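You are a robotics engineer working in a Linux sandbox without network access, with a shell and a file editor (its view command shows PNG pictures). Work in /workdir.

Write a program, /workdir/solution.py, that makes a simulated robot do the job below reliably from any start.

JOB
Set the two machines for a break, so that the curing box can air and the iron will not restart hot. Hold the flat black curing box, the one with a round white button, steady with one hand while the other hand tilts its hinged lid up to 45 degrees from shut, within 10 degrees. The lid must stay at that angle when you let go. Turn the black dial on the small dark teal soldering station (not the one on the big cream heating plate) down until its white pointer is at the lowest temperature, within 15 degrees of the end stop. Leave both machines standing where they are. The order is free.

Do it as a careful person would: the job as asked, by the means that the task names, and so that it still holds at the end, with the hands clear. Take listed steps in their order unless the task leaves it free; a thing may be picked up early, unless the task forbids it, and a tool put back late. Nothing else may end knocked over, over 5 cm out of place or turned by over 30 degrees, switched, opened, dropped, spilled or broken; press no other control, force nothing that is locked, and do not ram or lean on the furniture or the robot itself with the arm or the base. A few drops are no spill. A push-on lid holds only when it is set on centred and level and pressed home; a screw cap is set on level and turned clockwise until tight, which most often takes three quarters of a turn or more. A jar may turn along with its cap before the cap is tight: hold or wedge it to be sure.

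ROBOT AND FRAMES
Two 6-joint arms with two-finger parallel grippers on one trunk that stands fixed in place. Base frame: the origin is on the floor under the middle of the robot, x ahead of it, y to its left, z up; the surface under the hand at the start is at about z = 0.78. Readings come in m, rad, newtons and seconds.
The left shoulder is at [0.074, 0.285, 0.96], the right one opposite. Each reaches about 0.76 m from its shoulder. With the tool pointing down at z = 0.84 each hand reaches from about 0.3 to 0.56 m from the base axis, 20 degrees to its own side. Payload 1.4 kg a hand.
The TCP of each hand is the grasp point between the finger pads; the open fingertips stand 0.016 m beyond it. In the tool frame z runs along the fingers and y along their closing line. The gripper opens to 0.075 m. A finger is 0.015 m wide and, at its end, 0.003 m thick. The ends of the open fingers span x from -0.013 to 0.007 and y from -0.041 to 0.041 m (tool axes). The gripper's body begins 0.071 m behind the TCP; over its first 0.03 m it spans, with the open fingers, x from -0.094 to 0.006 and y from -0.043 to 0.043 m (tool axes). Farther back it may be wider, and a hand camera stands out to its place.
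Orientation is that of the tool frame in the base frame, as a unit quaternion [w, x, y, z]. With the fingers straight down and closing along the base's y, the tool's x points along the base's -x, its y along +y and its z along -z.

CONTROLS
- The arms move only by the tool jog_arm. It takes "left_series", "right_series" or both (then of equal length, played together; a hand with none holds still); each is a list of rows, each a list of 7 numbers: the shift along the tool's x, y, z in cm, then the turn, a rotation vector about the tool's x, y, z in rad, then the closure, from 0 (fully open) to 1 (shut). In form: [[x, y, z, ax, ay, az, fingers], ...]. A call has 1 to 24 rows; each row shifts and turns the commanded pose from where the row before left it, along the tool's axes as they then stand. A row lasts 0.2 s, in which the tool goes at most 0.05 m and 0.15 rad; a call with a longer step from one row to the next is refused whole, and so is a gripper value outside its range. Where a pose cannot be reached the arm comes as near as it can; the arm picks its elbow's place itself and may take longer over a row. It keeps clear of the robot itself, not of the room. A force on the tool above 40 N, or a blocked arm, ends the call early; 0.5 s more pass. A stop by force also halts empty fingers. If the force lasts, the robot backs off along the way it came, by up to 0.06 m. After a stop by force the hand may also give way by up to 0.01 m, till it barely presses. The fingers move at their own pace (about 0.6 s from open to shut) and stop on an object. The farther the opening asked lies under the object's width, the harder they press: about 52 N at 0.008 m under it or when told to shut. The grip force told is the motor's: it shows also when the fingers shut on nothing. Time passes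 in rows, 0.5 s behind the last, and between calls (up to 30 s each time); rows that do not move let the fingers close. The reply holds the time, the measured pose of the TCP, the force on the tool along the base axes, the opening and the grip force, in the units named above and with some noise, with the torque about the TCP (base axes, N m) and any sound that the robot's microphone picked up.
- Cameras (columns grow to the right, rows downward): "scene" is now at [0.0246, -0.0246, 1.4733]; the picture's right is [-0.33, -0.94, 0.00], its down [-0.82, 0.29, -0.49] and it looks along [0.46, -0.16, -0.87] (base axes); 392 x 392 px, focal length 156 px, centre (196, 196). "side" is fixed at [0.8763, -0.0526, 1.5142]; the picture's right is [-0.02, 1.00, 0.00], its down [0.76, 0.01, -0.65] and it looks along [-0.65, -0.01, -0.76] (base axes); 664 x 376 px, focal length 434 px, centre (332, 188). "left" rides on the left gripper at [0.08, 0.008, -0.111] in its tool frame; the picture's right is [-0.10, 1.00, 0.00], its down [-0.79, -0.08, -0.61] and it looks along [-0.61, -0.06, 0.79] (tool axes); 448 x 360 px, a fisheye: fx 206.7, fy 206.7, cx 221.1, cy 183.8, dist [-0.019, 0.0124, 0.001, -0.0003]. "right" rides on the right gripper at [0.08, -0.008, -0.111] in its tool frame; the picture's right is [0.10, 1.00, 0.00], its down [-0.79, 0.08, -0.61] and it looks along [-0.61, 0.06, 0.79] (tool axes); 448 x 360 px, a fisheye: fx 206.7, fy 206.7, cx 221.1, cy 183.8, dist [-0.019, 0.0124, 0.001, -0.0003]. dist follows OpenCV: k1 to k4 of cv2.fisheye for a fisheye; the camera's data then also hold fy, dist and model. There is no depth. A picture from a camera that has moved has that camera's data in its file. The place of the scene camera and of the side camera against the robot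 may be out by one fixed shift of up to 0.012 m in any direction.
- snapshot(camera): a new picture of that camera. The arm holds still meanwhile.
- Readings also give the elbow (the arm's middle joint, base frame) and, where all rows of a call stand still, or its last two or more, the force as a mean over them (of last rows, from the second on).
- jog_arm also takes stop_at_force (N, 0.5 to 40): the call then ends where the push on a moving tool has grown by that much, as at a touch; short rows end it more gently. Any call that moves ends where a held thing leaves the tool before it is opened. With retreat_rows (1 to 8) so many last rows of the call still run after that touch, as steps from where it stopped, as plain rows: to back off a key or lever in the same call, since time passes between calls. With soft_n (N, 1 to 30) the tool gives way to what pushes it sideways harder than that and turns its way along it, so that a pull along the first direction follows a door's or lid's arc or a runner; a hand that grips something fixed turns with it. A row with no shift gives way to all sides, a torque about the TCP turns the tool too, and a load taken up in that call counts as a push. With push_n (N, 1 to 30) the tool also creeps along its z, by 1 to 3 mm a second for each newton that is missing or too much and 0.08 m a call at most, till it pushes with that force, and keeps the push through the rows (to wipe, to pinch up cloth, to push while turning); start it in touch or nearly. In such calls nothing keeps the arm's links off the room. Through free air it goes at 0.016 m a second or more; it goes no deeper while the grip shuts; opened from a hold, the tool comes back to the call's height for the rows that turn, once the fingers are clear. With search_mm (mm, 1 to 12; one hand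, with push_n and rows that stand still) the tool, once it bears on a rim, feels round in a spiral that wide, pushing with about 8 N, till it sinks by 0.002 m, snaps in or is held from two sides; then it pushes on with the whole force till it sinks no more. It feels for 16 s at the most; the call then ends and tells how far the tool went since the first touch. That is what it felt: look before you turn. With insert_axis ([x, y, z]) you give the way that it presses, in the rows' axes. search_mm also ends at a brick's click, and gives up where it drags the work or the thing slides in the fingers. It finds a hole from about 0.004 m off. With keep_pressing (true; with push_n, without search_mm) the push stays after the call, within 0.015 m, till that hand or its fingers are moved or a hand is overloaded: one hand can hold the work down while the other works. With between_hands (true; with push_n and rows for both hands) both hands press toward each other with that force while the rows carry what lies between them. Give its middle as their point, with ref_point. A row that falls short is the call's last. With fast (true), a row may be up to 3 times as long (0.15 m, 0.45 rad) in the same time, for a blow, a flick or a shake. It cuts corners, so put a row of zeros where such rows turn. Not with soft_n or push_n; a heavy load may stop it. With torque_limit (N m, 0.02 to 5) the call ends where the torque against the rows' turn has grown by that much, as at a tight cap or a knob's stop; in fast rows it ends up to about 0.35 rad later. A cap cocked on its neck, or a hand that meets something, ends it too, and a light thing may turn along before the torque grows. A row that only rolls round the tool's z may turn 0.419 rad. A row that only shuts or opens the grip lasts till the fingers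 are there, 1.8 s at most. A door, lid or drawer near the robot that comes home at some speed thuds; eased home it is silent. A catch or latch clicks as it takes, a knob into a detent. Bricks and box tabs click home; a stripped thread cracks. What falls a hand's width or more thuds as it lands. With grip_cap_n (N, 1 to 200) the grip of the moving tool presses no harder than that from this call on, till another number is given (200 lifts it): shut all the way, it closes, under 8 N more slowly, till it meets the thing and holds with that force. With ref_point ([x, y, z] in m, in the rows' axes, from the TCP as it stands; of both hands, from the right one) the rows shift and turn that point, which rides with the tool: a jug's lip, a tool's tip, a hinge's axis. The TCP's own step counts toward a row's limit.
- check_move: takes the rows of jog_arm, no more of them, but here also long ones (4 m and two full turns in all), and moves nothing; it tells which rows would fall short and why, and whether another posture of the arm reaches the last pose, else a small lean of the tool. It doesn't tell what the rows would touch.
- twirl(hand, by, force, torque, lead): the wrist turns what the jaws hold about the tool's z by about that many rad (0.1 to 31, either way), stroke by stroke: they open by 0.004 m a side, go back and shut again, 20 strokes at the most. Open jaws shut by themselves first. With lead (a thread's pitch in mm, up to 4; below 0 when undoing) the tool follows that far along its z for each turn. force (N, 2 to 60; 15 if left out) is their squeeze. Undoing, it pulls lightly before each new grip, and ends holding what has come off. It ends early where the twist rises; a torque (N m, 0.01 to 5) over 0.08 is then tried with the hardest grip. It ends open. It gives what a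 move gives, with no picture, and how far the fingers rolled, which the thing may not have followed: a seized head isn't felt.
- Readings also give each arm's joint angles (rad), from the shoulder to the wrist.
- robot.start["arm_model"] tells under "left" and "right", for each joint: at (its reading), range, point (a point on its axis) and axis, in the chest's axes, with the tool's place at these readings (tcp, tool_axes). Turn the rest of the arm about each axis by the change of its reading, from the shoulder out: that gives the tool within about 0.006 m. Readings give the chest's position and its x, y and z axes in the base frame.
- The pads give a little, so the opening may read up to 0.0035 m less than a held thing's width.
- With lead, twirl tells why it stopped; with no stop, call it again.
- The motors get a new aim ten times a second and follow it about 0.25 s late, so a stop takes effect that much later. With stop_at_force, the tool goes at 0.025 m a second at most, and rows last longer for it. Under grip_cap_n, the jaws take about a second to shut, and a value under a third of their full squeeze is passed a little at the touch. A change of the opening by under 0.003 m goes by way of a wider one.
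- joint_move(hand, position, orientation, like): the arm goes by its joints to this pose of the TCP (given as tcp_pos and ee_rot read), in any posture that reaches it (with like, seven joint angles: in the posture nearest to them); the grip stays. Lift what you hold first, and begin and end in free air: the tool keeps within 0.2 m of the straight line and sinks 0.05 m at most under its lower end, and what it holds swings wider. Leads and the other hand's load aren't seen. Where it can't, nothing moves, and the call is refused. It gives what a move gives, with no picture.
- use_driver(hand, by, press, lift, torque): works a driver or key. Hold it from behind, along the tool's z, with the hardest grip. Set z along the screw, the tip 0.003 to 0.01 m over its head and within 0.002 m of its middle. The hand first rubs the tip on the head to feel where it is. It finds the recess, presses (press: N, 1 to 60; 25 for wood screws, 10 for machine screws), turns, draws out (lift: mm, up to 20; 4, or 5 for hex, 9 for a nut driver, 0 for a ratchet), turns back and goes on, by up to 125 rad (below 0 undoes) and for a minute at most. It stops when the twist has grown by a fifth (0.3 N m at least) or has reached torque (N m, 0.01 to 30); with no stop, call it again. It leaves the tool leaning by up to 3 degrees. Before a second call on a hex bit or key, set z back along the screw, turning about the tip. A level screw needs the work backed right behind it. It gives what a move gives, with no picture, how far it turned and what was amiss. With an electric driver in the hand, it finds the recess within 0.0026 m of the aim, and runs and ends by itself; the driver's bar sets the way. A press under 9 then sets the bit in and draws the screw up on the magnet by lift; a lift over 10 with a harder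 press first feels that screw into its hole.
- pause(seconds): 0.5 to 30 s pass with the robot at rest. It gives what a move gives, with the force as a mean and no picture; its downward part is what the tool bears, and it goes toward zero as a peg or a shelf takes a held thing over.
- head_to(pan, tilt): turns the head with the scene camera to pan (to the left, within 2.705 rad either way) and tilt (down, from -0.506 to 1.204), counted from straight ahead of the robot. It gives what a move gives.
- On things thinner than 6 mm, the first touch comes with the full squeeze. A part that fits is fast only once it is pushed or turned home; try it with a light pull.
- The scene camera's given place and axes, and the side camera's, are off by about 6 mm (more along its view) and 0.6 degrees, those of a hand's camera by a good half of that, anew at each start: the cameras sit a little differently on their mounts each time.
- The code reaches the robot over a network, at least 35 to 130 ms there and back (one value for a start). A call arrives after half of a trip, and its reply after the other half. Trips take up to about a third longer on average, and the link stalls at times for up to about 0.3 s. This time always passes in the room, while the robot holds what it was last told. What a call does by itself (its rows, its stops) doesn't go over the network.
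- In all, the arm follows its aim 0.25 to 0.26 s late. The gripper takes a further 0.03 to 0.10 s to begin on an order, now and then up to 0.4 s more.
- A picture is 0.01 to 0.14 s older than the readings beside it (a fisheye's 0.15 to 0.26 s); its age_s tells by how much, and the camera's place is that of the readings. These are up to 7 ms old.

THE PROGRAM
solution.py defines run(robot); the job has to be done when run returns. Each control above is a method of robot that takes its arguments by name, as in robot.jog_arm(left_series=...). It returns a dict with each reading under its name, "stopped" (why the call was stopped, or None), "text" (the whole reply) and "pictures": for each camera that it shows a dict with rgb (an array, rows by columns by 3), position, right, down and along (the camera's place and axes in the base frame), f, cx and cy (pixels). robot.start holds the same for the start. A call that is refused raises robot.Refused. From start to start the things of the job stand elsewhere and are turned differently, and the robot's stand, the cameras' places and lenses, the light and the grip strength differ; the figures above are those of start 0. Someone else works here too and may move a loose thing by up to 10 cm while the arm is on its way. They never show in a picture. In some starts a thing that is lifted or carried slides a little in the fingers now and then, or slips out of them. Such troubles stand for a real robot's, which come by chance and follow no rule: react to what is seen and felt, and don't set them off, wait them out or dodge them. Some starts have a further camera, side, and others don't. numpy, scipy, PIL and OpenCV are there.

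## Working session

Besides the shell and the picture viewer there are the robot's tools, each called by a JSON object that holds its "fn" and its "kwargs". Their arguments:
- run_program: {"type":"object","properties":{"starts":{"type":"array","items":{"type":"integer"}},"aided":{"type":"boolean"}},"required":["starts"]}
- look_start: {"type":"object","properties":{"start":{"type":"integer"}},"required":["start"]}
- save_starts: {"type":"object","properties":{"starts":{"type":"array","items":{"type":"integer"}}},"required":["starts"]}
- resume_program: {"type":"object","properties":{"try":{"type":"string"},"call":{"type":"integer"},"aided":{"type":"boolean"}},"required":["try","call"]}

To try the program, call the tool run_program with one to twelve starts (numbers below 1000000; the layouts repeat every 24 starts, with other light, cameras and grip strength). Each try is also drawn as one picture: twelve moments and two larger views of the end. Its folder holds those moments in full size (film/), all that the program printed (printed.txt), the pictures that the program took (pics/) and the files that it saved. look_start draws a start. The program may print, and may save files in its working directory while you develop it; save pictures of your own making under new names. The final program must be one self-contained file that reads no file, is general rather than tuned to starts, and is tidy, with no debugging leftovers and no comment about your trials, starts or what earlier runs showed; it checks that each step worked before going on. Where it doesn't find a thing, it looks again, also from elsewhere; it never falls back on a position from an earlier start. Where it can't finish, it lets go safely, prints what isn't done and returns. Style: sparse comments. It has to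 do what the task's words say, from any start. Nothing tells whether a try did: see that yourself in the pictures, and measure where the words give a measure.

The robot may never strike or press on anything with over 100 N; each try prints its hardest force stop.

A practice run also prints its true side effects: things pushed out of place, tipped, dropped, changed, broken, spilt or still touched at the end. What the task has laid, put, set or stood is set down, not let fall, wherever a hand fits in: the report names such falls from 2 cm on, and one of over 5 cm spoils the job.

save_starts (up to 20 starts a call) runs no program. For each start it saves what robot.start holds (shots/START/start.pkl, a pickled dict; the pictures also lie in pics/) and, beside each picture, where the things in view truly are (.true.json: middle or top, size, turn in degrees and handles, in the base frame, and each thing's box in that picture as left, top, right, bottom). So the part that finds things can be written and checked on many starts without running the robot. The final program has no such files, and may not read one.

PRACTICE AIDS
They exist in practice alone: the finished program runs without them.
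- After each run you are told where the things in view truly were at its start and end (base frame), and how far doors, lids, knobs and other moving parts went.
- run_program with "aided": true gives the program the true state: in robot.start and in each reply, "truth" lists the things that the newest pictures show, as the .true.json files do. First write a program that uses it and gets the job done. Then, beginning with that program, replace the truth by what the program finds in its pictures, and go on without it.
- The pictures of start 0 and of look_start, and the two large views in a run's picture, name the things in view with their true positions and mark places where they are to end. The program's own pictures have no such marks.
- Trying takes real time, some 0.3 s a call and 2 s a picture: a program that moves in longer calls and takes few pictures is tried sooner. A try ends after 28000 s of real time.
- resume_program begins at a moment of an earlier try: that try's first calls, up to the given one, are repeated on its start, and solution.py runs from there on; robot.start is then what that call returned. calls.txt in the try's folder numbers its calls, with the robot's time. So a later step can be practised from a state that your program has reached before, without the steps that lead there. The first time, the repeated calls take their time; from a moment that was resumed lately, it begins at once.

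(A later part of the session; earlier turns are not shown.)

```bash
cd /workdir && ls && ls src dev runs && cat src/a_geom.py
```

```text
dev
pics
runs
shots
solution.py
src
start0
dev:
ba.py
base.py
build.sh
calib.py
common.py
e1.py
e2.py
e3.py
err1.py
fan0.py
fing.py
kin0.py
out
plantest.py
show.py
sol.py
vis0.py
wrap.py

runs:
003_start2
004_start15
005_start0

src:
a_geom.py
b_vision.py
c_rig.py
d_plan.py
e_job.py
"""Turn the soldering station's dial down, then hold the curing box and tilt its lid to 45 degrees.

The machines are found by fitting small solid models to the hand cameras' pictures. Every
approach is steered by such fits, because the arms' own readings are too far off.
"""
from collections import namedtuple
from itertools import product

import cv2
import numpy as np
from scipy.spatial.distance import cdist
from scipy.spatial.transform import Rotation

SIDE = {"left": 1, "right": -1}
OTHER = {"left": "right", "right": "left"}
X, Y, Z = np.eye(3)
DEG = np.pi / 180
BENCH_Z = 0.78
FULL_OPEN = 0.075


class Setback(Exception):
    """A step did not work out and may be tried anew."""


def rot(v):
    return Rotation.from_rotvec(v).as_matrix()


def rotvec(R):
    return Rotation.from_matrix(R).as_rotvec()


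def norm(v):
    return np.linalg.norm(v, axis=-1)


def unit(v):
    return v / np.maximum(norm(v), 1e-12)[..., None]


def wrap(a):
    return (a + np.pi) % (2 * np.pi) - np.pi


def lattice(step, nx, ny, nz):
    return step * np.mgrid[-nx:nx + 1, -ny:ny + 1, -nz:nz + 1].reshape(3, -1).T


class Pose(namedtuple("Pose", "p R")):
    def __matmul__(self, other):
        return Pose(self.out(other.p), self.R @ other.R)

    def out(self, points):
        return points @ self.R.T + self.p

    def into(self, points):
        return (points - self.p) @ self.R

    def inverse(self):
        return Pose(-self.p @ self.R, self.R.T)

    def shifted(self, by):
        return Pose(self.p + by, self.R)

    @property
    def yaw(self):
        return np.arctan2(self.R[1, 0], self.R[0, 0])


def aim(heading, lean, roll=0.0):
    """Tool axes with the fingers leaning from straight down toward the heading."""
    return rot(Z * heading) @ rot(Y * (np.pi - lean)) @ rot(Z * roll)


def line(a, b, step=0.02, turn=0.1):
    w = rotvec(a.R.T @ b.R)
    n = max(1, int(np.ceil(max(norm(b.p - a.p) / step, norm(w) / turn))))
    return [Pose(a.p + (b.p - a.p) * f, a.R @ rot(w * f)) for f in np.arange(1, n + 1) / n]


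# ---------------------------------------------------------------- the arms' build

SHOULDER_OUT, UPPER_ARM, FOREARM, WRIST_LINK = 0.02, 0.264, 0.2522, 0.074
FOREARM_KINK = 0.2402
WRIST = np.array([-0.044, 0, -0.1663])
JOINT_LOW = np.array([-2.5, -1.53, -1.0, -1.53, -1.53, -2.05])
JOINT_HIGH = np.array([2.5, 2.05, 2.8, 1.53, 1.53, 2.05])

# Balls (x, y, z, radius in mm, tool axes) that fill a shut finger and the rest of the hand.
FINGER_BALLS = np.array([
    (-1, 1, 9, 6), (-3, 2, -2, 8), (-1, 3, -16, 8), (-14, 3, -16, 8), (-3, 7, -34, 10),
    (-24, 5, -34, 10), (-5, 11, -57, 14), (-35, 11, -57, 14), (-70, 11, -64, 13)]) / 1000
HAND_BALLS = np.array(
    [(x, y, -83, 16) for x in (-9, -79) for y in (-30, 0, 30)]
    + [(-44, 0, z, 33) for z in (-105, -140, -175)]
    + [(-83, 0, -115, 16), (20, 0, -122, 11), (50, 0, -122, 12), (86, 0, -119, 22)]) / 1000


def arm_base(hand):
    return np.array([0.06, 0.3 * SIDE[hand], 0.96])


def bearing(hand, point):
    d = point - arm_base(hand)
    return np.arctan2(d[1], d[0])


def stack(poses):
    return np.array([pose.p for pose in poses]), np.array([pose.R for pose in poses])


def joints(hand, poses):
    """Joint angles for each tool pose, and the room left to the nearest limit (0.1 per cm of reach)."""
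    p, R = stack(poses)
    w = p + R @ WRIST - arm_base(hand)
    yaw = np.arctan2(w[:, 1], w[:, 0])
    M = rot(-np.outer(yaw, Z)) @ R
    swivel = np.arcsin(np.clip(M[:, 1, 2], -1, 1))
    pitch = np.arctan2(-M[:, 2, 2], M[:, 0, 2])
    roll = np.arctan2(M[:, 1, 0], M[:, 1, 1])
    out = np.hypot(w[:, 0], w[:, 1]) - SHOULDER_OUT - WRIST_LINK * np.cos(pitch)
    up = w[:, 2] + WRIST_LINK * np.sin(pitch)
    span = np.hypot(out, up)
    bend = np.arccos(np.clip((span**2 - UPPER_ARM**2 - FOREARM**2) / (2 * UPPER_ARM * FOREARM), -1, 1))
    lift = np.arctan2(out, up) - np.arctan2(FOREARM * np.sin(bend), UPPER_ARM + FOREARM * np.cos(bend))
    q = np.c_[yaw, lift, bend, pitch - lift - bend - FOREARM_KINK + np.pi / 2, swivel, roll]
    room = np.minimum(q - JOINT_LOW, JOINT_HIGH - q).min(1)
    return q, np.minimum(room, 10 * (UPPER_ARM + FOREARM - 0.003 - span))


def tool_pose(hand, q):
    yaw, lift, bend, flex, swivel, roll = q
    link = rot(Y * (lift + bend + flex + FOREARM_KINK - np.pi / 2))
    w = SHOULDER_OUT * X + UPPER_ARM * rot(Y * lift) @ Z + FOREARM * rot(Y * (lift + bend)) @ Z
    R = rot(Z * yaw) @ link @ rot(Z * swivel) @ rot(X * roll) @ rot(Y * np.pi / 2)
    return Pose(arm_base(hand) + rot(Z * yaw) @ (w + WRIST_LINK * link @ X) - R @ WRIST, R)


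def arm_balls(hand, poses, width):
    """Centres (pose, ball, xyz) and radii of balls filling hand and forearm, fingertips first."""
    p, R = stack(poses)
    q, _ = joints(hand, poses)
    finger = FINGER_BALLS + [0, width / 2, 0, 0]
    balls = np.vstack([np.stack([finger, finger * [1, -1, 1, 1]], 1).reshape(-1, 4), HAND_BALLS])
    ahead = np.c_[np.cos(q[:, 0]), np.sin(q[:, 0]), 0 * q[:, 0]]

    def slope(angle):
        return ahead * np.sin(angle)[:, None] + np.outer(np.cos(angle), Z)

    tilt = q[:, 1:4].sum(1) + FOREARM_KINK
    wrist, link, back = p + R @ WRIST, slope(tilt), slope(tilt - np.pi / 2)
    knuckle = wrist - WRIST_LINK * link
    arm = [wrist + 0.052 * back, wrist + 0.045 * back - 0.04 * link]
    arm += [knuckle - d * slope(q[:, 1] + q[:, 2]) for d in (0, 0.06, 0.12, 0.18, 0.25)]
    centres = np.concatenate([p[:, None] + balls[:, :3] @ R.transpose(0, 2, 1), np.stack(arm, 1)], 1)
    return centres, np.r_[balls[:, 3], 0.04, 0.035, 0.05, 0.04, 0.04, 0.04, 0.05]


def arms_gap(a, b):
    """Least gap between two sets of balls, over all their poses."""
    radii = [np.tile(r, len(c)) for c, r in (a, b)]
    return (cdist(a[0].reshape(-1, 3), b[0].reshape(-1, 3)) - radii[0][:, None] - radii[1]).min()
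```

```bash
cd /workdir && cat src/b_vision.py
```

```text
# ---------------------------------------------------------------- models of the machines

def tone(rgb):
    return np.log(np.asarray(rgb, np.float32) + 12)


class Solid:
    """An upright block or disc between two corners (mm); with no side colour, a print."""

    def __init__(self, lo, hi, top, side=None, disc=False, moving=False):
        self.lo, self.hi = np.array(lo) / 1000, np.array(hi) / 1000
        self.mid, self.half = (self.lo + self.hi) / 2, (self.hi - self.lo) / 2
        self.top, self.side = tone(top), tone(side or top)
        self.flat, self.disc, self.moving = side is None, disc, moving

    def outline(self):
        """Points along the edges, each with its edge's direction."""
        levels = (1,) if self.flat else (1, -1)
        if self.disc:
            turns = np.linspace(0, 2 * np.pi, 24 if self.half[0] > 0.006 else 10, endpoint=False)
            found = [((np.cos(a), np.sin(a), z), (-np.sin(a), np.cos(a), 0)) for a in turns for z in levels]
        else:
            found = []
            for k in range(2 if self.flat else 3):
                n = max(1, round(self.half[k] / 0.002))
                for f, a, b in product((2 * np.arange(n) + 1) / n - 1, (1, -1), levels):
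                    found.append((np.insert([float(a), b], k, f), np.eye(3)[k]))
        found = np.array(found)
        return self.mid + found[:, 0] * self.half, found[:, 1]

    def hit(self, origin, rays):
        rays = np.where(np.abs(rays) < 1e-9, 1e-9, rays)
        a, b = (self.lo - origin) / rays, (self.hi - origin) / rays
        near, leave = np.minimum(a, b), np.maximum(a, b).min(1)
        wall = near[:, :2].max(1)
        if self.disc:
            c, run = (origin - self.mid)[:2], (rays[:, :2]**2).sum(1)
            along = rays[:, :2] @ c
            square = along**2 - run * (c @ c - self.half[0]**2)
            root = np.sqrt(np.maximum(square, 0))
            wall = np.where(square > 0, (-along - root) / run, np.inf)
            leave = np.minimum(leave, (root - along) / run)
        depth = np.maximum(wall, near[:, 2])
        on_top = (near[:, 2] > wall) & (rays[:, 2] < 0)
        return (np.where((depth < leave) & (depth > 0), depth, np.inf),
                np.where(on_top[:, None], self.top, self.side))

    def distance(self, points):
        d = np.abs(points - self.mid) - self.half
        return norm(np.maximum(d, 0)) + np.minimum(d.max(-1), 0)


class Model:
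    """A machine in its own frame: x to the right of its front, y to its back, z up.

    The origin lies `height` over the bench. Moving solids turn about `axis` through `pivot`.
    The second solid is the `mark`, a white or red spot from which a search begins.
    """

    def __init__(self, name, height, mark, solids, pivot=(0, 0, 0), axis=Z):
        self.name, self.z, self.mark, self.solids = name, BENCH_Z + height / 1000, mark, solids
        self.pivot, self.axis = np.array(pivot) / 1000, axis
        points, tangents = zip(*(s.outline() for s in solids))
        self.points, self.tangents = np.vstack(points), np.vstack(tangents)
        self.part = np.repeat(np.arange(len(solids)), [len(p) for p in points])
        self.moving = np.array([s.moving for s in solids])[self.part]

    def joint(self, angle):
        R = rot(self.axis * angle)
        return Pose(self.pivot - R @ self.pivot, R)

    def shape(self, angle, slide=0.0):
        points = self.points + slide * self.tangents
        return np.where(self.moving[:, None], self.joint(angle).out(points), points)

    def cast(self, origin, rays, angle):
        joint = self.joint(angle)
        depth, colour = np.full(len(rays), np.inf), np.tile(tone(BENCH), (len(rays), 1))
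        for s in self.solids:
            d, c = s.hit(joint.into(origin), rays @ joint.R) if s.moving else s.hit(origin, rays)
            colour[d < depth] = c[d < depth]
            depth = np.minimum(depth, d)
        return depth, colour

    def edges(self, view, pose, angle):
        """The outline points that should show, their normals in the picture and their colour steps."""
        points, eye = self.shape(angle), pose.into(view.pos)
        uv = view.project(pose.out(points))
        normal = across(unit(view.project(pose.out(self.shape(angle, 1e-4))) - uv))
        depth, colour = self.cast(eye, view.rays(np.vstack([uv + normal / 2, uv - normal / 2])) @ pose.R, angle)
        step = np.subtract(*np.split(colour, 2))
        seen = np.maximum(*np.split(depth, 2)) > norm(points - eye) - 0.003
        keep = np.flatnonzero(seen & (norm(step) > 0.15) & (sample(view.free, uv) > 0.99))
        return keep, normal[keep], step[keep]


BENCH, WHITE, PRINT = (62, 57, 57), (215, 215, 215), (110, 110, 110)
BLACK = (30, 30, 30), (16, 16, 16)
GREY = (45, 45, 47), (22, 22, 23)
RED = (175, 55, 55), (130, 35, 35)
TEAL, TEAL_PRINT = ((68, 92, 92), (48, 66, 66)), (150, 160, 160)

BOX = Model("curing box", 33, "white", [
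    Solid((-79, -46, -30), (79, 46, 0), *BLACK),
    Solid((56.1, -25.7, 0), (70.9, -10.9, 3.5), WHITE, WHITE, disc=True),
    Solid((-80, -46, 0), (43, 46, 9), *BLACK, moving=True),
    Solid((-38, -61, 3), (2, -46, 7), *BLACK, moving=True),
    Solid((-46.3, 7.5, 9), (10.3, 12.5, 9.1), PRINT, moving=True),
    Solid((51, 31.3, 0), (75.7, 36.3, 0.1), PRINT),
    Solid((61.5, 10, 0), (65.5, 14, 1), (80, 65, 120), disc=True),
], pivot=(0, 47, 5), axis=-X)
BODY, BUTTON, LID, TAB = BOX.solids[:4]

# The origin is the dial's foot; at angle 0 the pointer is at the lowest temperature.
STATION = Model("soldering station", 48, "red", [
    Solid((-36.6, -35.3, -48), (71.7, 47.4, 0), *TEAL),
    Solid((46.1, -18.7, 0), (59.2, 1.9, 5.2), *RED),
    Solid((-11.2, -11.2, 11), (11.2, 11.2, 16.8), (38, 38, 38), (22, 22, 22), disc=True),
    Solid((-5.6, -5.6, 0), (5.6, 5.6, 11), *BLACK, disc=True),
    Solid((-23.5, -12.2, 0), (-14.5, -8.2, 0.1), TEAL_PRINT),
    Solid((15, -12.2, 0), (24, -8.2, 0.1), TEAL_PRINT),
    Solid((-4.2, 18.4, 0), (5.2, 22.4, 0.1), TEAL_PRINT),
    Solid((-15.3, 35.8, 0), (23.3, 40.4, 0.1), TEAL_PRINT),
    Solid((38.5, 31, 0), (66.5, 34.2, 0.1), TEAL_PRINT),
], axis=-Z)
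DIAL = STATION.solids[2]
LOWEST_MARK = 210 * DEG

FAN = Model("fume fan", 11, "red", [
    Solid((-60, -42.5, -11), (60, 42.5, 0), *GREY),
    Solid((29, -33, 0), (42.5, -11, 7), *RED),
    Solid((-55, 3, 0), (55, 38.5, 113), *GREY),
])


class Thing(namedtuple("Thing", "model pose angle support")):
    def gaps(self, balls, solids=None):
        """Distance of each ball from this machine."""
        local = self.pose.into(balls[0])
        turned = self.model.joint(self.angle).into(local)
        return np.min([s.distance(turned if s.moving else local)
                       for s in solids or self.model.solids if not s.flat], 0) - balls[1]


# ---------------------------------------------------------------- seeing

# Outline of an open finger as its own camera sees it (mm, tool axes).
FINGER_OUTLINE = np.array([
    (-32, 37.5, -27), (-1, 37.5, 12.5), (7, 37.5, 13), (7, 39.5, 13), (7, 44, -13), (7, 61, -52),
    (7, 61.5, -61)]) / 1000


def across(direction):
    return direction[..., ::-1] * [1, -1]


def sample(image, uv):
    grid = uv.reshape(len(uv), -1, 2).astype(np.float32)
    return cv2.remap(image, grid, None, cv2.INTER_LINEAR).reshape(uv.shape[:-1] + image.shape[2:])


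class View:
    """A fisheye picture from a hand; `free` marks the pixels that the robot does not hide."""

    def __init__(self, picture, shift=0.0):
        self.pos = np.array(picture["position"], float) + shift
        self.axes = np.array([picture[k] for k in ("right", "down", "along")], float)
        self.f, self.dist = picture["f"], picture["dist"]
        self.centre = np.array([picture["cx"], picture["cy"]]) - 0.5
        self.image = tone(cv2.GaussianBlur(np.asarray(picture["rgb"], np.float32), (0, 0), 0.6))
        self.free = np.zeros(self.image.shape[:2], np.float32)
        cv2.circle(self.free, np.int32(self.centre), int(1.04 * self.f), 1, -1)
        self.free[:3] = self.free[-3:] = 0

    def bend(self, angle):
        return angle * np.polyval([*self.dist[::-1], 1], angle**2)

    def project(self, points):
        q = (points - self.pos) @ self.axes.T
        r = np.maximum(np.hypot(q[..., 0], q[..., 1]), 1e-9)
        angle = np.minimum(np.arctan2(r, q[..., 2]), 1.9)
        return self.centre + q[..., :2] * (self.f * self.bend(angle) / r)[..., None]

    def rays(self, uv):
        d, angles = (uv - self.centre) / self.f, np.linspace(0, 1.9, 200)
        angle = np.interp(norm(d), self.bend(angles), angles)[..., None]
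        return np.concatenate([unit(d) * np.sin(angle), np.cos(angle)], -1) @ self.axes

    def hide_own_hand(self, tool, width):
        finger = np.vstack([FINGER_OUTLINE, (-0.09, 0.062, -0.07), (-0.09, 0.037, -0.06)])
        finger = finger - Y * (FULL_OPEN - width) / 2
        body = np.array(list(product((-0.094, 0.007), (-0.05, 0, 0.05), (-0.064, -0.14))))
        for hull in finger, finger * [1, -1, 1], body:
            outline = cv2.convexHull(np.int32(self.project(tool.out(hull))))
            cv2.fillConvexPoly(self.free, outline, 0)
            cv2.polylines(self.free, [outline], True, 0, 5)

    def hide_balls(self, balls):
        for centre, radius in zip(balls[0][0], balls[1]):
            size = self.f * np.arcsin(min(1, radius / norm(centre - self.pos)))
            cv2.circle(self.free, np.int32(self.project(centre)), int(size), 0, -1)


def step_gauge(step):
    """Weights that turn a measured colour step into about 1 where it is clear and as expected."""
    return unit(step) / (0.08 + 0.25 * norm(step))[:, None]


def nearest_edges(view, uv, normal, step, reach):
    """Offset along each normal to the best matching edge in the picture, and how clear that is."""
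    s = np.arange(-reach - 1.5, reach + 1.6, 0.5)
    path = uv[:, None] + s[:, None] * normal[:, None]
    profile = sum(sample(view.image, path + k * across(normal)[:, None]) for k in (-1, 0, 1)) / 3
    rise = np.einsum("nsc,nc->ns", profile[:, 4:] - profile[:, :-4], step_gauge(step))
    s, before, here, after = s[3:-3], rise[:, :-2], rise[:, 1:-1], rise[:, 2:]
    peak = (here >= before) & (here > after) & (here > 0.2)
    merit = peak * np.minimum(here, 1.3) * np.exp(-0.8 * (s / reach)**2)
    best = np.arange(len(uv)), merit.argmax(1)
    before, here, after = before[best], here[best], after[best]
    fine = np.clip(0.25 * (after - before) / np.maximum(2 * here - before - after, 1e-6), -0.25, 0.25)
    return s[best[1]] + fine, peak[best] * np.minimum(here, 1)


def fit(view, model, pose, angle, play=1e-4, reaches=(5, 4, 3, 2, 2)):
    """Draw the model's outline onto the picture's edges; `play` is the doubt in its joint's angle."""
    far = norm(pose.p - view.pos)
    stiffness = 1 / np.array([0.05, 0.05, 1, 0.1, 0.1, 0.008 + 0.04 * far, play])**2
    first_angle = angle
    for reach in reaches:
        keep, normal, step = model.edges(view, pose, angle)
        if len(keep) < 50:
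            return Thing(model, pose, angle, 0.0)
        local = model.shape(angle)[keep]
        points = pose.out(local)
        uv = view.project(points)
        offset, clear = nearest_edges(view, uv, normal, step, reach)
        slide = np.stack([((view.project(points + 1e-5 * d) - uv) * normal).sum(1) / 1e-5 for d in (X, Y, Z)], 1)
        swing = np.cross(model.axis, local - model.pivot) @ pose.R.T * model.moving[keep, None]
        J = np.c_[np.cross(points - pose.p, slide), slide, (slide * swing).sum(1)]
        pull = np.r_[np.cross(pose.R[:, 2], Z), 0, 0, model.z - pose.p[2], first_angle - angle]
        x = np.zeros(7)
        for scale in reach * np.array([1, 0.6, 0.4, 0.3]):
            weight = 0.3 * clear / (1 + ((offset - J @ x) / scale)**2)**2 / max(1, scale)**2
            x = np.linalg.solve(J.T * weight @ J + np.diag(stiffness), J.T * weight @ offset + stiffness * pull)
        pose, angle = Pose(pose.p + x[3:6], rot(x[:3]) @ pose.R), angle + x[6]
    agreed = clear * np.exp(-((offset - J @ x) / 1.2)**2)
    share = np.bincount(model.part[keep])[model.part[keep]]**-0.5
    unlikely = max(0, (stiffness * pull**2)[:6].sum() - 8) / 100
    return Thing(model, pose, angle, np.average(agreed, weights=share) - unlikely)


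def search(view, model, guesses, play=1e-4, tries=5):
    """Best fit from guesses (pose, angle, shifts), which are first ranked by a blurred edge score."""
    soft, ranked = cv2.GaussianBlur(view.image, (0, 0), 1.2), []
    for pose, angle, shifts in guesses:
        keep, normal, step = model.edges(view, pose, angle)
        if len(keep) < 50:
            continue
        uv = view.project(pose.out(model.shape(angle)[keep]) + shifts[:, None])
        rise = sample(soft, uv + 2.5 * normal) - sample(soft, uv - 2.5 * normal)
        score = (np.clip((rise * step_gauge(step)).sum(-1), -0.5, 1) * sample(view.free, uv)).mean(1)
        for _ in range(1 + 2 * (len(shifts) > 100)):
            k = score.argmax()
            ranked.append((score[k], pose.shifted(shifts[k]), angle))
            score[norm(shifts - shifts[k]) < 0.008] = -1
    ranked.sort(key=lambda r: -r[0])
    fits = [fit(view, model, pose, angle, play) for _, pose, angle in ranked[:tries]]
    if not fits:
        return None
    best = max(fits, key=lambda f: f.support)
    fits += [fit(view, model, best.pose, best.angle, play, reaches) for reaches in ((12, 8, 5, 3, 2, 2), (3, 2, 2))]
    return max(fits, key=lambda f: f.support)


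def track(view, thing, play=1e-4):
    """Fit a machine near where it is expected."""
    step = 0.022 * max(0.15, norm(thing.pose.p - view.pos))
    shifts = lattice(step, 5, 5, 2) * [1, 1, 1.6] @ np.linalg.svd([thing.pose.p - view.pos])[2][::-1]
    angles = [thing.angle] if play < 0.01 else np.unique(np.maximum(0, thing.angle + np.arange(-play, play, 0.09)))
    guesses = [(Pose(thing.pose.p, rot(Z * turn) @ thing.pose.R), angle, shifts)
               for turn in ((-0.06, 0, 0.06) if len(angles) == 1 else (0,)) for angle in angles]
    fits = [search(view, thing.model, guesses, play), fit(view, thing.model, thing.pose, thing.angle, play)]
    return max(filter(None, fits), key=lambda f: f.support)


def marks(view, model):
    """Places of the spots in the picture that look most like the model's mark."""
    spot, image = model.solids[1], view.image
    if model.mark == "red":
        signal, levels = image[..., 0] - image[..., 1:].mean(2), (0.3, 0.5, 0.7)
    else:
        signal, levels = image.min(2), tone([70, 110, 160])
    found = []
    for level in levels:
        count, labels, stats, centres = cv2.connectedComponentsWithStats(np.uint8((signal > level) * view.free))
        for k in range(1, count):
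            left, top, wide, high, area = stats[k]
            ray = view.rays(centres[k])
            if area < 4 or ray[2] > -0.25:
                continue
            far = (model.z + spot.hi[2] - view.pos[2]) / ray[2]
            size = 2 * np.sqrt(spot.half[0] * spot.half[1]) * view.f / far
            if not (0.3 < area / (size**2 * (0.2 - 0.7 * ray[2])) < 3 and max(wide, high) < 2.4 * size):
                continue
            pad = int(0.4 * size) + 2
            window = np.s_[max(0, top - pad):top + high + pad, max(0, left - pad):left + wide + pad]
            inside = labels[window] == k
            rim = np.percentile(signal[window][~inside], 60)
            found.append((signal[window][inside].max() - rim, view.pos + far * ray))
    places = []
    for contrast, place in sorted(found, key=lambda f: -f[0]):
        if contrast > 0.35 and all(norm(place - p) > 0.012 for p in places):
            places.append(place)
    return places[:6]


def detect(view, model, angle=0.0):
    """Fit a machine wherever it is in the picture."""
    fits = []
    for place in marks(view, model):
        shifts = np.outer(np.linspace(-0.16, 0.16, 9), place - view.pos)
        turns = rot(np.outer(np.arange(0, 360, 6) * DEG, Z))
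        guesses = [(Pose(place - R @ model.solids[1].mid, R), angle, shifts) for R in turns]
        fits.append(search(view, model, guesses, tries=3))
    return max(filter(None, fits), key=lambda f: f.support, default=None)


def levelled(view, thing):
    """The machine set level on the bench, taking the misfit as an error in the camera's pitch."""
    sight = thing.pose.p - view.pos
    drop = view.pos[2] - (thing.model.z + thing.pose.p[2]) / 2
    run = norm(sight[:2])
    stretch = np.sqrt(max(sight @ sight - drop**2, 0)) / run if run > drop / 2 else 1
    place = np.r_[view.pos[:2] + stretch * sight[:2], thing.model.z]
    return thing._replace(pose=Pose(place, rot(Z * thing.pose.yaw)))


def read_dial(view, station):
    """Angle of the white pointer above the lowest temperature, or None if it doesn't show."""
    grey, top = view.image.mean(2), Z * DIAL.hi[2]
    keep, normal, step = STATION.edges(view, station.pose, 0)
    rim = STATION.part[keep] == STATION.solids.index(DIAL)
    if rim.sum() < 15:
        return None
    uv = view.project(station.pose.out(STATION.points[keep[rim]]))
    offset, clear = nearest_edges(view, uv, normal[rim], step[rim], 2.5)
    weight = clear * norm(step[rim])
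    slip = np.linalg.lstsq(normal[rim] * weight[:, None], offset * weight, rcond=None)[0]
    angles = np.arange(-60, 300, 2) * DEG
    spokes = np.c_[np.cos(LOWEST_MARK - angles), np.sin(LOWEST_MARK - angles), 0 * angles]
    uv = view.project(station.pose.out(top + spokes[:, None] * np.linspace(0.004, 0.009, 6)[:, None])) + slip
    if sample(view.free, uv).min() < 0.5:
        return None
    light = np.exp(sample(grey, uv).mean(1))
    light = light / np.median(light) - 1
    if light.max() < 0.5:
        return None
    away = wrap(angles - angles[light.argmax()])
    weight = np.maximum(light - 0.5 * light.max(), 0) * (np.abs(away) < 0.6)
    return angles[light.argmax()] + np.average(away, weights=weight)


def mount_error(shots):
    """Shift of a hand's camera (tool axes), from where its open fingers show in (view, tool) shots."""
    pairs = [(a + (b - a) * f, b - a) for side in (FINGER_OUTLINE, FINGER_OUTLINE * [1, -1, 1])
             for a, b in zip(side, side[1:]) for f in np.linspace(0.1, 0.9, 5)]
    points, tangents = np.array(pairs).transpose(1, 0, 2)
    best = np.zeros(3)
    for step, n, width in (0.0013, 7, 1.5), (0.0003, 6, 0.8):
        shifts = best + lattice(step, n, n, n)
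        score = -200 * norm(shifts)**2
        for view, tool in shots:
            grey, seen = view.image.mean(2), view.project(tool.out(points))
            normal = width * across(unit(view.project(tool.out(points + 0.01 * tangents)) - seen))
            uv = view.project(tool.out(points - shifts[:, None]))
            score += np.tanh(np.abs(sample(grey, uv + normal) - sample(grey, uv - normal)) / 0.5).mean(1)
        best = shifts[score.argmax()]
    return best
```

```bash
cd /workdir && cat src/c_rig.py src/d_plan.py
```

```text
# ---------------------------------------------------------------- the robot

SURE = {BOX: 0.5, STATION: 0.45, FAN: 0.5}


class Rig:
    """The robot, the poses it was last told to take, and the machines as last seen."""

    def __init__(self, robot):
        self.robot, self.readings = robot, robot.start
        self.told = {hand: self.tool(hand) for hand in SIDE}
        self.width = dict.fromkeys(SIDE, FULL_OPEN)
        self.mount = {hand: np.zeros(3) for hand in SIDE}
        self.things = {}

    def tool(self, hand):
        turn = Rotation.from_quat(np.roll(self.readings[hand + "_ee_rot"], -1))
        return Pose(np.array(self.readings[hand + "_tcp_pos"]), turn.as_matrix())

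    def opening(self, hand):
        return self.readings[hand + "_grip_width"]

    def balls(self, hand):
        return arm_balls(hand, [self.tool(hand)], self.opening(hand))

    def play(self, paths, **options):
        """Take each hand in `paths` through its poses, one a row."""
        count = max(map(len, paths.values()))
        for hand, path in paths.items():
            if joints(hand, path)[1].min() < min(0, joints(hand, [self.told[hand]])[1][0] - 0.01):
                raise Setback(f"the {hand} hand cannot reach that far")
        for first in range(0, count, 24):
            series, ends = {}, {}
            for hand, path in paths.items():
                rows, at = [], self.told[hand]
                for k in range(first, min(count, first + 24)):
                    to = path[min(k, len(path) - 1)]
                    step, at = at.inverse() @ to, to
                    rows.append(np.r_[100 * step.p, rotvec(step.R), 1 - self.width[hand] / FULL_OPEN].tolist())
                series[hand + "_series"], ends[hand] = rows, at
            self.readings = self.robot.jog_arm(**series, **options)
            trouble = self.readings["stopped"] or next((k for k in self.readings if "out of reach" in k), None)
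            if trouble:
                self.told.update({hand: self.tool(hand) for hand in paths})
                raise Setback(f"a move ended early ({trouble})")
            self.told.update(ends)

    def move(self, hand, pose, step=0.02, **options):
        self.play({hand: line(self.told[hand], pose, step)}, **options)

    def settle(self, hand, pose, within=0.0015, step=0.012):
        """Move until the reading, which trails the command, is at the pose."""
        self.move(hand, pose, step)
        for _ in range(5):
            miss = pose.p - self.tool(hand).p
            if norm(miss) < within:
                break
            lead = self.told[hand].p + 0.9 * miss - pose.p
            if norm(lead) > 0.025:
                raise Setback(f"something holds the {hand} hand back")
            self.move(hand, pose.shifted(lead))

    def grip(self, hand, width, **options):
        self.width[hand] = width
        self.play({hand: [self.told[hand]]}, **options)

    def clearance(self, hand, path):
        balls = arm_balls(hand, path, self.width[hand])
        gaps = [thing.gaps(balls).min() for thing in self.things.values()]
        bench = (balls[0][..., 2] - balls[1]).min() - BENCH_Z - 0.03
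        return min(*gaps, bench, arms_gap(balls, self.balls(OTHER[hand])) - 0.01)

    def sweep(self, hand, start, goal):
        """The way between two poses on which all joints turn evenly."""
        (a, b), _ = joints(hand, [start, goal])
        coarse = [tool_pose(hand, q) for q in np.linspace(a, b, 9)]
        rows = max(max(norm(v.p - u.p) / 0.035, norm(rotvec(u.R.T @ v.R)) / 0.13) for u, v in zip(coarse, coarse[1:]))
        path = [tool_pose(hand, q) for q in np.linspace(a, b, int(8 * rows) + 2)[1:-1]] + [goal]
        return [pose for u, v in zip([start] + path, path) for pose in line(u, v, 0.045, 0.145)]

    def travel(self, hand, goal):
        """Go through free air, by way of higher poses if the direct way is tight."""
        start, ways = self.told[hand], []
        wanted = min(0.03, self.clearance(hand, [start, goal]) - 0.003)
        for up, down in (0, 0), (0.05, 0), (0, 0.05), (0.05, 0.05), (0.12, 0.05), (0.05, 0.12), (0.12, 0.12):
            a, b = raised(hand, start, up), raised(hand, goal, down)
            path = line(start, a, 0.03) * (up > 0) + self.sweep(hand, a, b) + line(b, goal) * (down > 0)
            ways.append((min(wanted, self.clearance(hand, path)), path))
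            if ways[-1][0] >= wanted:
                break
        gap, path = max(ways, key=lambda w: w[0])
        if gap < min(wanted, 0.008):
            raise Setback(f"no free way for the {hand} hand")
        self.play({hand: path})

    def view(self, hand):
        self.readings = self.robot.pause(seconds=0.5)
        tool = self.tool(hand)
        view = View(self.robot.snapshot(camera=hand)["pictures"][hand], tool.R @ self.mount[hand])
        view.hide_own_hand(tool, self.opening(hand))
        view.hide_balls(self.balls(OTHER[hand]))
        return view

    def sight(self, hand, thing, play=1e-4):
        """A new view, and the machine in it in terms of this hand's readings."""
        view = self.view(hand)
        seen = track(view, thing, play)
        if seen.support < SURE[thing.model]:
            seen = detect(view, thing.model, thing.angle) or seen
        if seen.support < SURE[thing.model]:
            raise Setback(f"lost sight of the {thing.model.name}")
        return view, seen

    def confirm(self, hand, thing, play=1e-4):
        """Like sight, but the machine must not have been moved."""
        view, seen = self.sight(hand, thing, play)
        if norm(seen.pose.p - thing.pose.p) > 0.04 or abs(wrap(seen.pose.yaw - thing.pose.yaw)) > 0.2:
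            self.things[thing.model] = levelled(view, seen)
            raise Setback(f"the {thing.model.name} has been moved")
        return view, seen


def raised(hand, pose, by):
    """The pose lifted, and drawn toward the shoulder as far as the arm's reach demands."""
    inward = -rot(Z * bearing(hand, pose.p)) @ X
    options = [Pose(pose.p + by * Z + back * inward, rot(lean * np.cross(Z, inward)) @ pose.R)
               for lean in (0, 0.15, 0.3, 0.5) for back in np.linspace(0, by, 5)]
    room = joints(hand, options)[1]
    return options[np.minimum(room, 0.04).argmax()] if by else pose


def lookout(hand, heading=-0.4, lean=0.45, out=0.36, height=1.03):
    """A pose high over the bench; the heading counts toward the hand's own side."""
    heading *= SIDE[hand]
    place = arm_base(hand) + rot(Z * heading) @ X * out
    return Pose(np.r_[place[:2], height], aim(heading, lean))


def park(rig, hand):
    rig.travel(hand, lookout(hand, -0.15, out=0.3))


def note_things(rig, views, models):
    for model in models:
        angle = rig.things[model].angle if model in rig.things else 0.0
        fits = [(view, detect(view, model, angle)) for view in views]
        fits = [(view, seen) for view, seen in fits if seen and seen.support > SURE[model]]
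        if fits:
            rig.things[model] = levelled(*max(fits, key=lambda f: f[1].support))


def wake_up(rig):
    """Lift the hands, find how their cameras sit, and take a first look at the bench."""
    rig.play({hand: line(at, raised(hand, at, max(0, 1.0 - at.p[2])), 0.03) for hand, at in rig.told.items()})
    shots = {hand: [] for hand in SIDE}
    for lean in 1.0, 0.45:
        rig.play({hand: rig.sweep(hand, rig.told[hand], lookout(hand, lean=lean)) for hand in SIDE})
        for hand in SIDE:
            shots[hand].append((rig.view(hand), rig.tool(hand)))
    for hand in SIDE:
        rig.mount[hand] = mount_error(shots[hand])
    note_things(rig, [shots[hand][-1][0] for hand in SIDE], (BOX, STATION, FAN))


# ---------------------------------------------------------------- planning

CAMERA = np.array([0.08, 0, -0.111])
HOLD_SPOT = np.array([0.064, 0.018, 0])
LID_GOAL = 45 * DEG
ROOM = 0.1

# Points on the surface of the shut fingers (tool axes).
SKIN = np.array([
    (np.interp(f, (0, 1), (7, np.interp(z, (-50, -27, 4, 16), (-50, -32, -14, -6)))),
     side * np.interp(f, (0, 1), (np.interp(z, (-52, -13, 16), (23.5, 6.5, 3)), 3)), z)
    for z in np.arange(16, -50, -1.5) for f in np.linspace(0, 1, 7) for side in (1, -1)]) / 1000

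Option = namedtuple("Option", "cost hand R balls")


def shortfall(have, want):
    """A cost that begins under the wanted margin and rules out less than a quarter of it."""
    share = np.min(have / want)
    return np.inf if share < 0.25 else 8 * max(0, 1 - share)**2


def crowding(things, balls, but):
    """Cost of coming near the bench's clutter or the other machines."""
    want = np.clip(2 * balls[1], 0.015, 0.035)
    bulk = balls[1] > 0.0105
    over_bench = balls[0][:, bulk, 2] - balls[1][bulk] - BENCH_Z - 0.015
    return shortfall(over_bench, 0.025) + sum(shortfall(t.gaps(balls), want) for m, t in things.items() if m is not but)


def blindness(tool):
    """Cost of a poor view of the box from a tool pose in the box's frame."""
    d = unit(tool.into(BOX.points[::7]) - CAMERA)
    ahead = np.arctan2(-d[:, 0], d[:, 2])
    shown = np.mean((ahead > -0.17) & (ahead < 0.9) & (np.abs(d[:, 1]) < 0.75))
    return 12 * max(0, 0.85 - shown)**2 + 30 * max(0, 0.085 - tool.out(CAMERA)[2])


def inspection_pose(rig, hand, point, height):
    """A pose from which the hand's camera looks down at the point, as steeply as the arm allows."""
    options = []
    for lean, back, turn, up in product(np.arange(10, 56, 5) * DEG, (0, 0.02, 0.04, 0.07), (0, -0.4, 0.4), (0, 0.04)):
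        heading = bearing(hand, point) + turn
        pose = Pose(point + Z * (height + up) - rot(Z * heading) @ X * back, aim(heading, lean))
        d = pose.into(point) - CAMERA
        if np.arctan2(-d[0], d[2]) < 0.42:
            options.append((unit(point - pose.out(CAMERA))[2] + 0.1 * abs(turn) + 4 * up, pose))
    poses = [pose for _, pose in sorted(options, key=lambda o: o[0])]
    for pose, room in zip(poses, joints(hand, poses)[1]):
        if room > 0.04 and rig.clearance(hand, [pose]) > 0.022:
            return pose
    raise Setback(f"the {hand} hand finds no place to look from")


def dial_grasp(heading, lean):
    """Tool pose in the station's frame with the pads on the dial and the tips just off the case."""
    R = aim(heading, lean)
    height = 0.004 - (SKIN @ R.T)[:, 2].min()
    return Pose(DIAL.mid - R[:, 2] * (height - DIAL.mid[2]) / np.cos(lean), R)


def plan_dial(things, hand, turn):
    """Lean, first heading (station's frame) and length of a stroke that turns the dial down."""
    station, plans = things[STATION].pose, []
    outward = bearing(hand, station.p) - station.yaw
    for strokes, lean, skew in product((1, 2, 3, 6), np.arange(15, 56, 3) * DEG, np.arange(-30, 31, 15) * DEG):
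        stroke = turn / strokes
        first = outward + skew - stroke / 2
        poses = [station @ dial_grasp(first + f * stroke, lean) for f in (0, 0.5, 1)]
        poses += [pose.shifted(0.03 * Z) for pose in poses]
        room = joints(hand, poses)[1].min()
        if stroke < 90 * DEG and room > ROOM / 2:
            cost = crowding(things, arm_balls(hand, poses, 0.05), STATION) + shortfall(room, 1.5 * ROOM)
            plans.append((cost + 0.8 * strokes + 3 * lean**2 + 0.2 * abs(skew), lean, first, stroke))
    if not plans or not np.isfinite(min(plans)[0]):
        raise Setback("the dial is out of reach")
    return min(plans)[1:]


def hold_pose(R):
    """Tool pose in the box's frame with the shut fingertips on the panel, behind the button."""
    skin = SKIN @ R.T
    low = skin[:, 2].min()
    return Pose(HOLD_SPOT - np.r_[skin[skin[:, 2] < low + 0.002, :2].mean(0), low], R)


def hook_pose(R, angle, out=0.0, under=0.0):
    """Tool pose in the box's frame with the tab resting on the shut, slanting fingers."""
    joint, overhang = BOX.joint(angle), 2 * TAB.half[1]
    skin = SKIN @ R.T
    reaching = skin[skin[:, 1] > skin[:, 1].max() - overhang + 0.003]
    x = TAB.mid[0] - 0.7 * reaching[reaching[:, 2].argmax(), 0] - 0.3 * reaching[:, 0].mean()
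    skin = skin @ joint.R
    y = TAB.hi[1] + np.interp(angle, (0, 0.15, 0.6), (-0.003, -0.003, 0.003)) - skin[:, 1].max()
    z = TAB.lo[2] - skin[skin[:, 1] + y > TAB.lo[1], 2].max()
    return Pose(joint.out(np.array([x, y - out, z - under])), R)


def hook_entry(R, angle):
    """The poses above, before and under the tab, and the height to spare over the bench."""
    spare = hook_pose(R, 0).out(SKIN)[:, 2].min() - BODY.lo[2]
    before = hook_pose(R, angle, 0.024 + 0.01 * angle, 0.42 * spare)
    return before.shifted(0.05 * Z), before, hook_pose(R, angle, 0, 0.42 * spare), spare


def attitudes(hand, box, turns, leans, rolls):
    """Tool axes to try, in the box's frame."""
    outward = bearing(hand, box.p) - box.yaw
    return [aim(outward + turn * DEG, lean * DEG, roll * DEG) for turn, lean, roll in product(turns, leans, rolls)]


def hold_options(things, hand):
    box, options = things[BOX], []
    local = [hold_pose(R) for R in attitudes(hand, box.pose, range(-60, 61, 15), range(15, 66, 5), range(-75, 76, 25))]
    for at, room in zip(local, joints(hand, [box.pose @ at for at in local])[1]):
        if room < ROOM / 2:
            continue
        above = at.shifted(0.055 * Z)
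        poses = [box.pose @ at, box.pose @ above]
        balls = arm_balls(hand, poses, 0)
        want = np.clip(2 * balls[1], 0.012, 0.03)
        cost = shortfall(joints(hand, poses)[1], 1.5 * ROOM) + crowding(things, balls, BOX) + blindness(above)
        cost += shortfall(np.min([box._replace(angle=a).gaps(balls, [LID, TAB]) for a in (0, 0.5, 0.9)], 0), want)
        cost += shortfall(box.gaps(balls, [BUTTON]), 0.02) + 2 * np.arccos(-at.R[2, 2])**2 + 2 * at.R[2, 1]**2
        options.append(Option(cost, hand, at.R, (balls[0][:1], balls[1])))
    return options


def hook_options(things, hand):
    box, options = things[BOX], []
    tab = box.pose.out(TAB.mid)
    axes = attitudes(hand, box.pose, range(-60, 61, 10), range(40, 71, 5), range(-105, 106, 15))
    axes = [R for R in axes if R[1, 2] > 0.25]
    for R in axes:
        if joints(hand, [Pose(tab, box.pose.R @ R)])[1][0] < 0:
            continue
        above, before, under, spare = hook_entry(R, 0)
        if spare < 0.011:
            continue
        local = [above, before, under, hook_pose(R, 0.45), hook_pose(R, 0.85), hook_entry(R, LID_GOAL)[1]]
        poses = [box.pose @ pose for pose in local]
        balls = arm_balls(hand, poses, 0)
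        bulk = balls[1] > 0.0105
        cost = shortfall(joints(hand, poses)[1], 1.5 * ROOM) + crowding(things, balls, BOX) + blindness(above)
        for k, angle in (2, 0), (4, 0.85):
            cost += shortfall(box._replace(angle=angle).gaps((balls[0][k, bulk], balls[1][bulk])), 0.02)
        options.append(Option(cost + ((0.024 - spare) / 0.006)**2, hand, R, balls))
    return options


def varied(options, count=40):
    """The cheapest options that differ from one another."""
    kept = []
    for option in sorted((o for o in options if np.isfinite(o.cost)), key=lambda o: o.cost):
        if len(kept) < count and all(np.sum(option.R * k.R) < 2.96 for k in kept):
            kept.append(option)
    return kept


def plan_lid(things):
    """Which hand holds and which lifts, and how each is turned."""
    plans = []
    for hand in SIDE:
        hooks = varied(hook_options(things, OTHER[hand]))
        holds = varied(hold_options(things, hand)) if hooks else []
        plans += [(hold.cost + hook.cost, hold, hook) for hold, hook in product(holds, hooks)]
    best = np.inf, None, None
    for cost, hold, hook in sorted(plans, key=lambda p: p[0]):
        if cost < best[0]:
            cost += 2 * shortfall(arms_gap(hold.balls, hook.balls), 0.045)
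            best = min(best, (cost, hold, hook), key=lambda p: p[0])
    if not np.isfinite(best[0]):
        raise Setback("the two hands cannot both get at the curing box")
    return best[1:]
```

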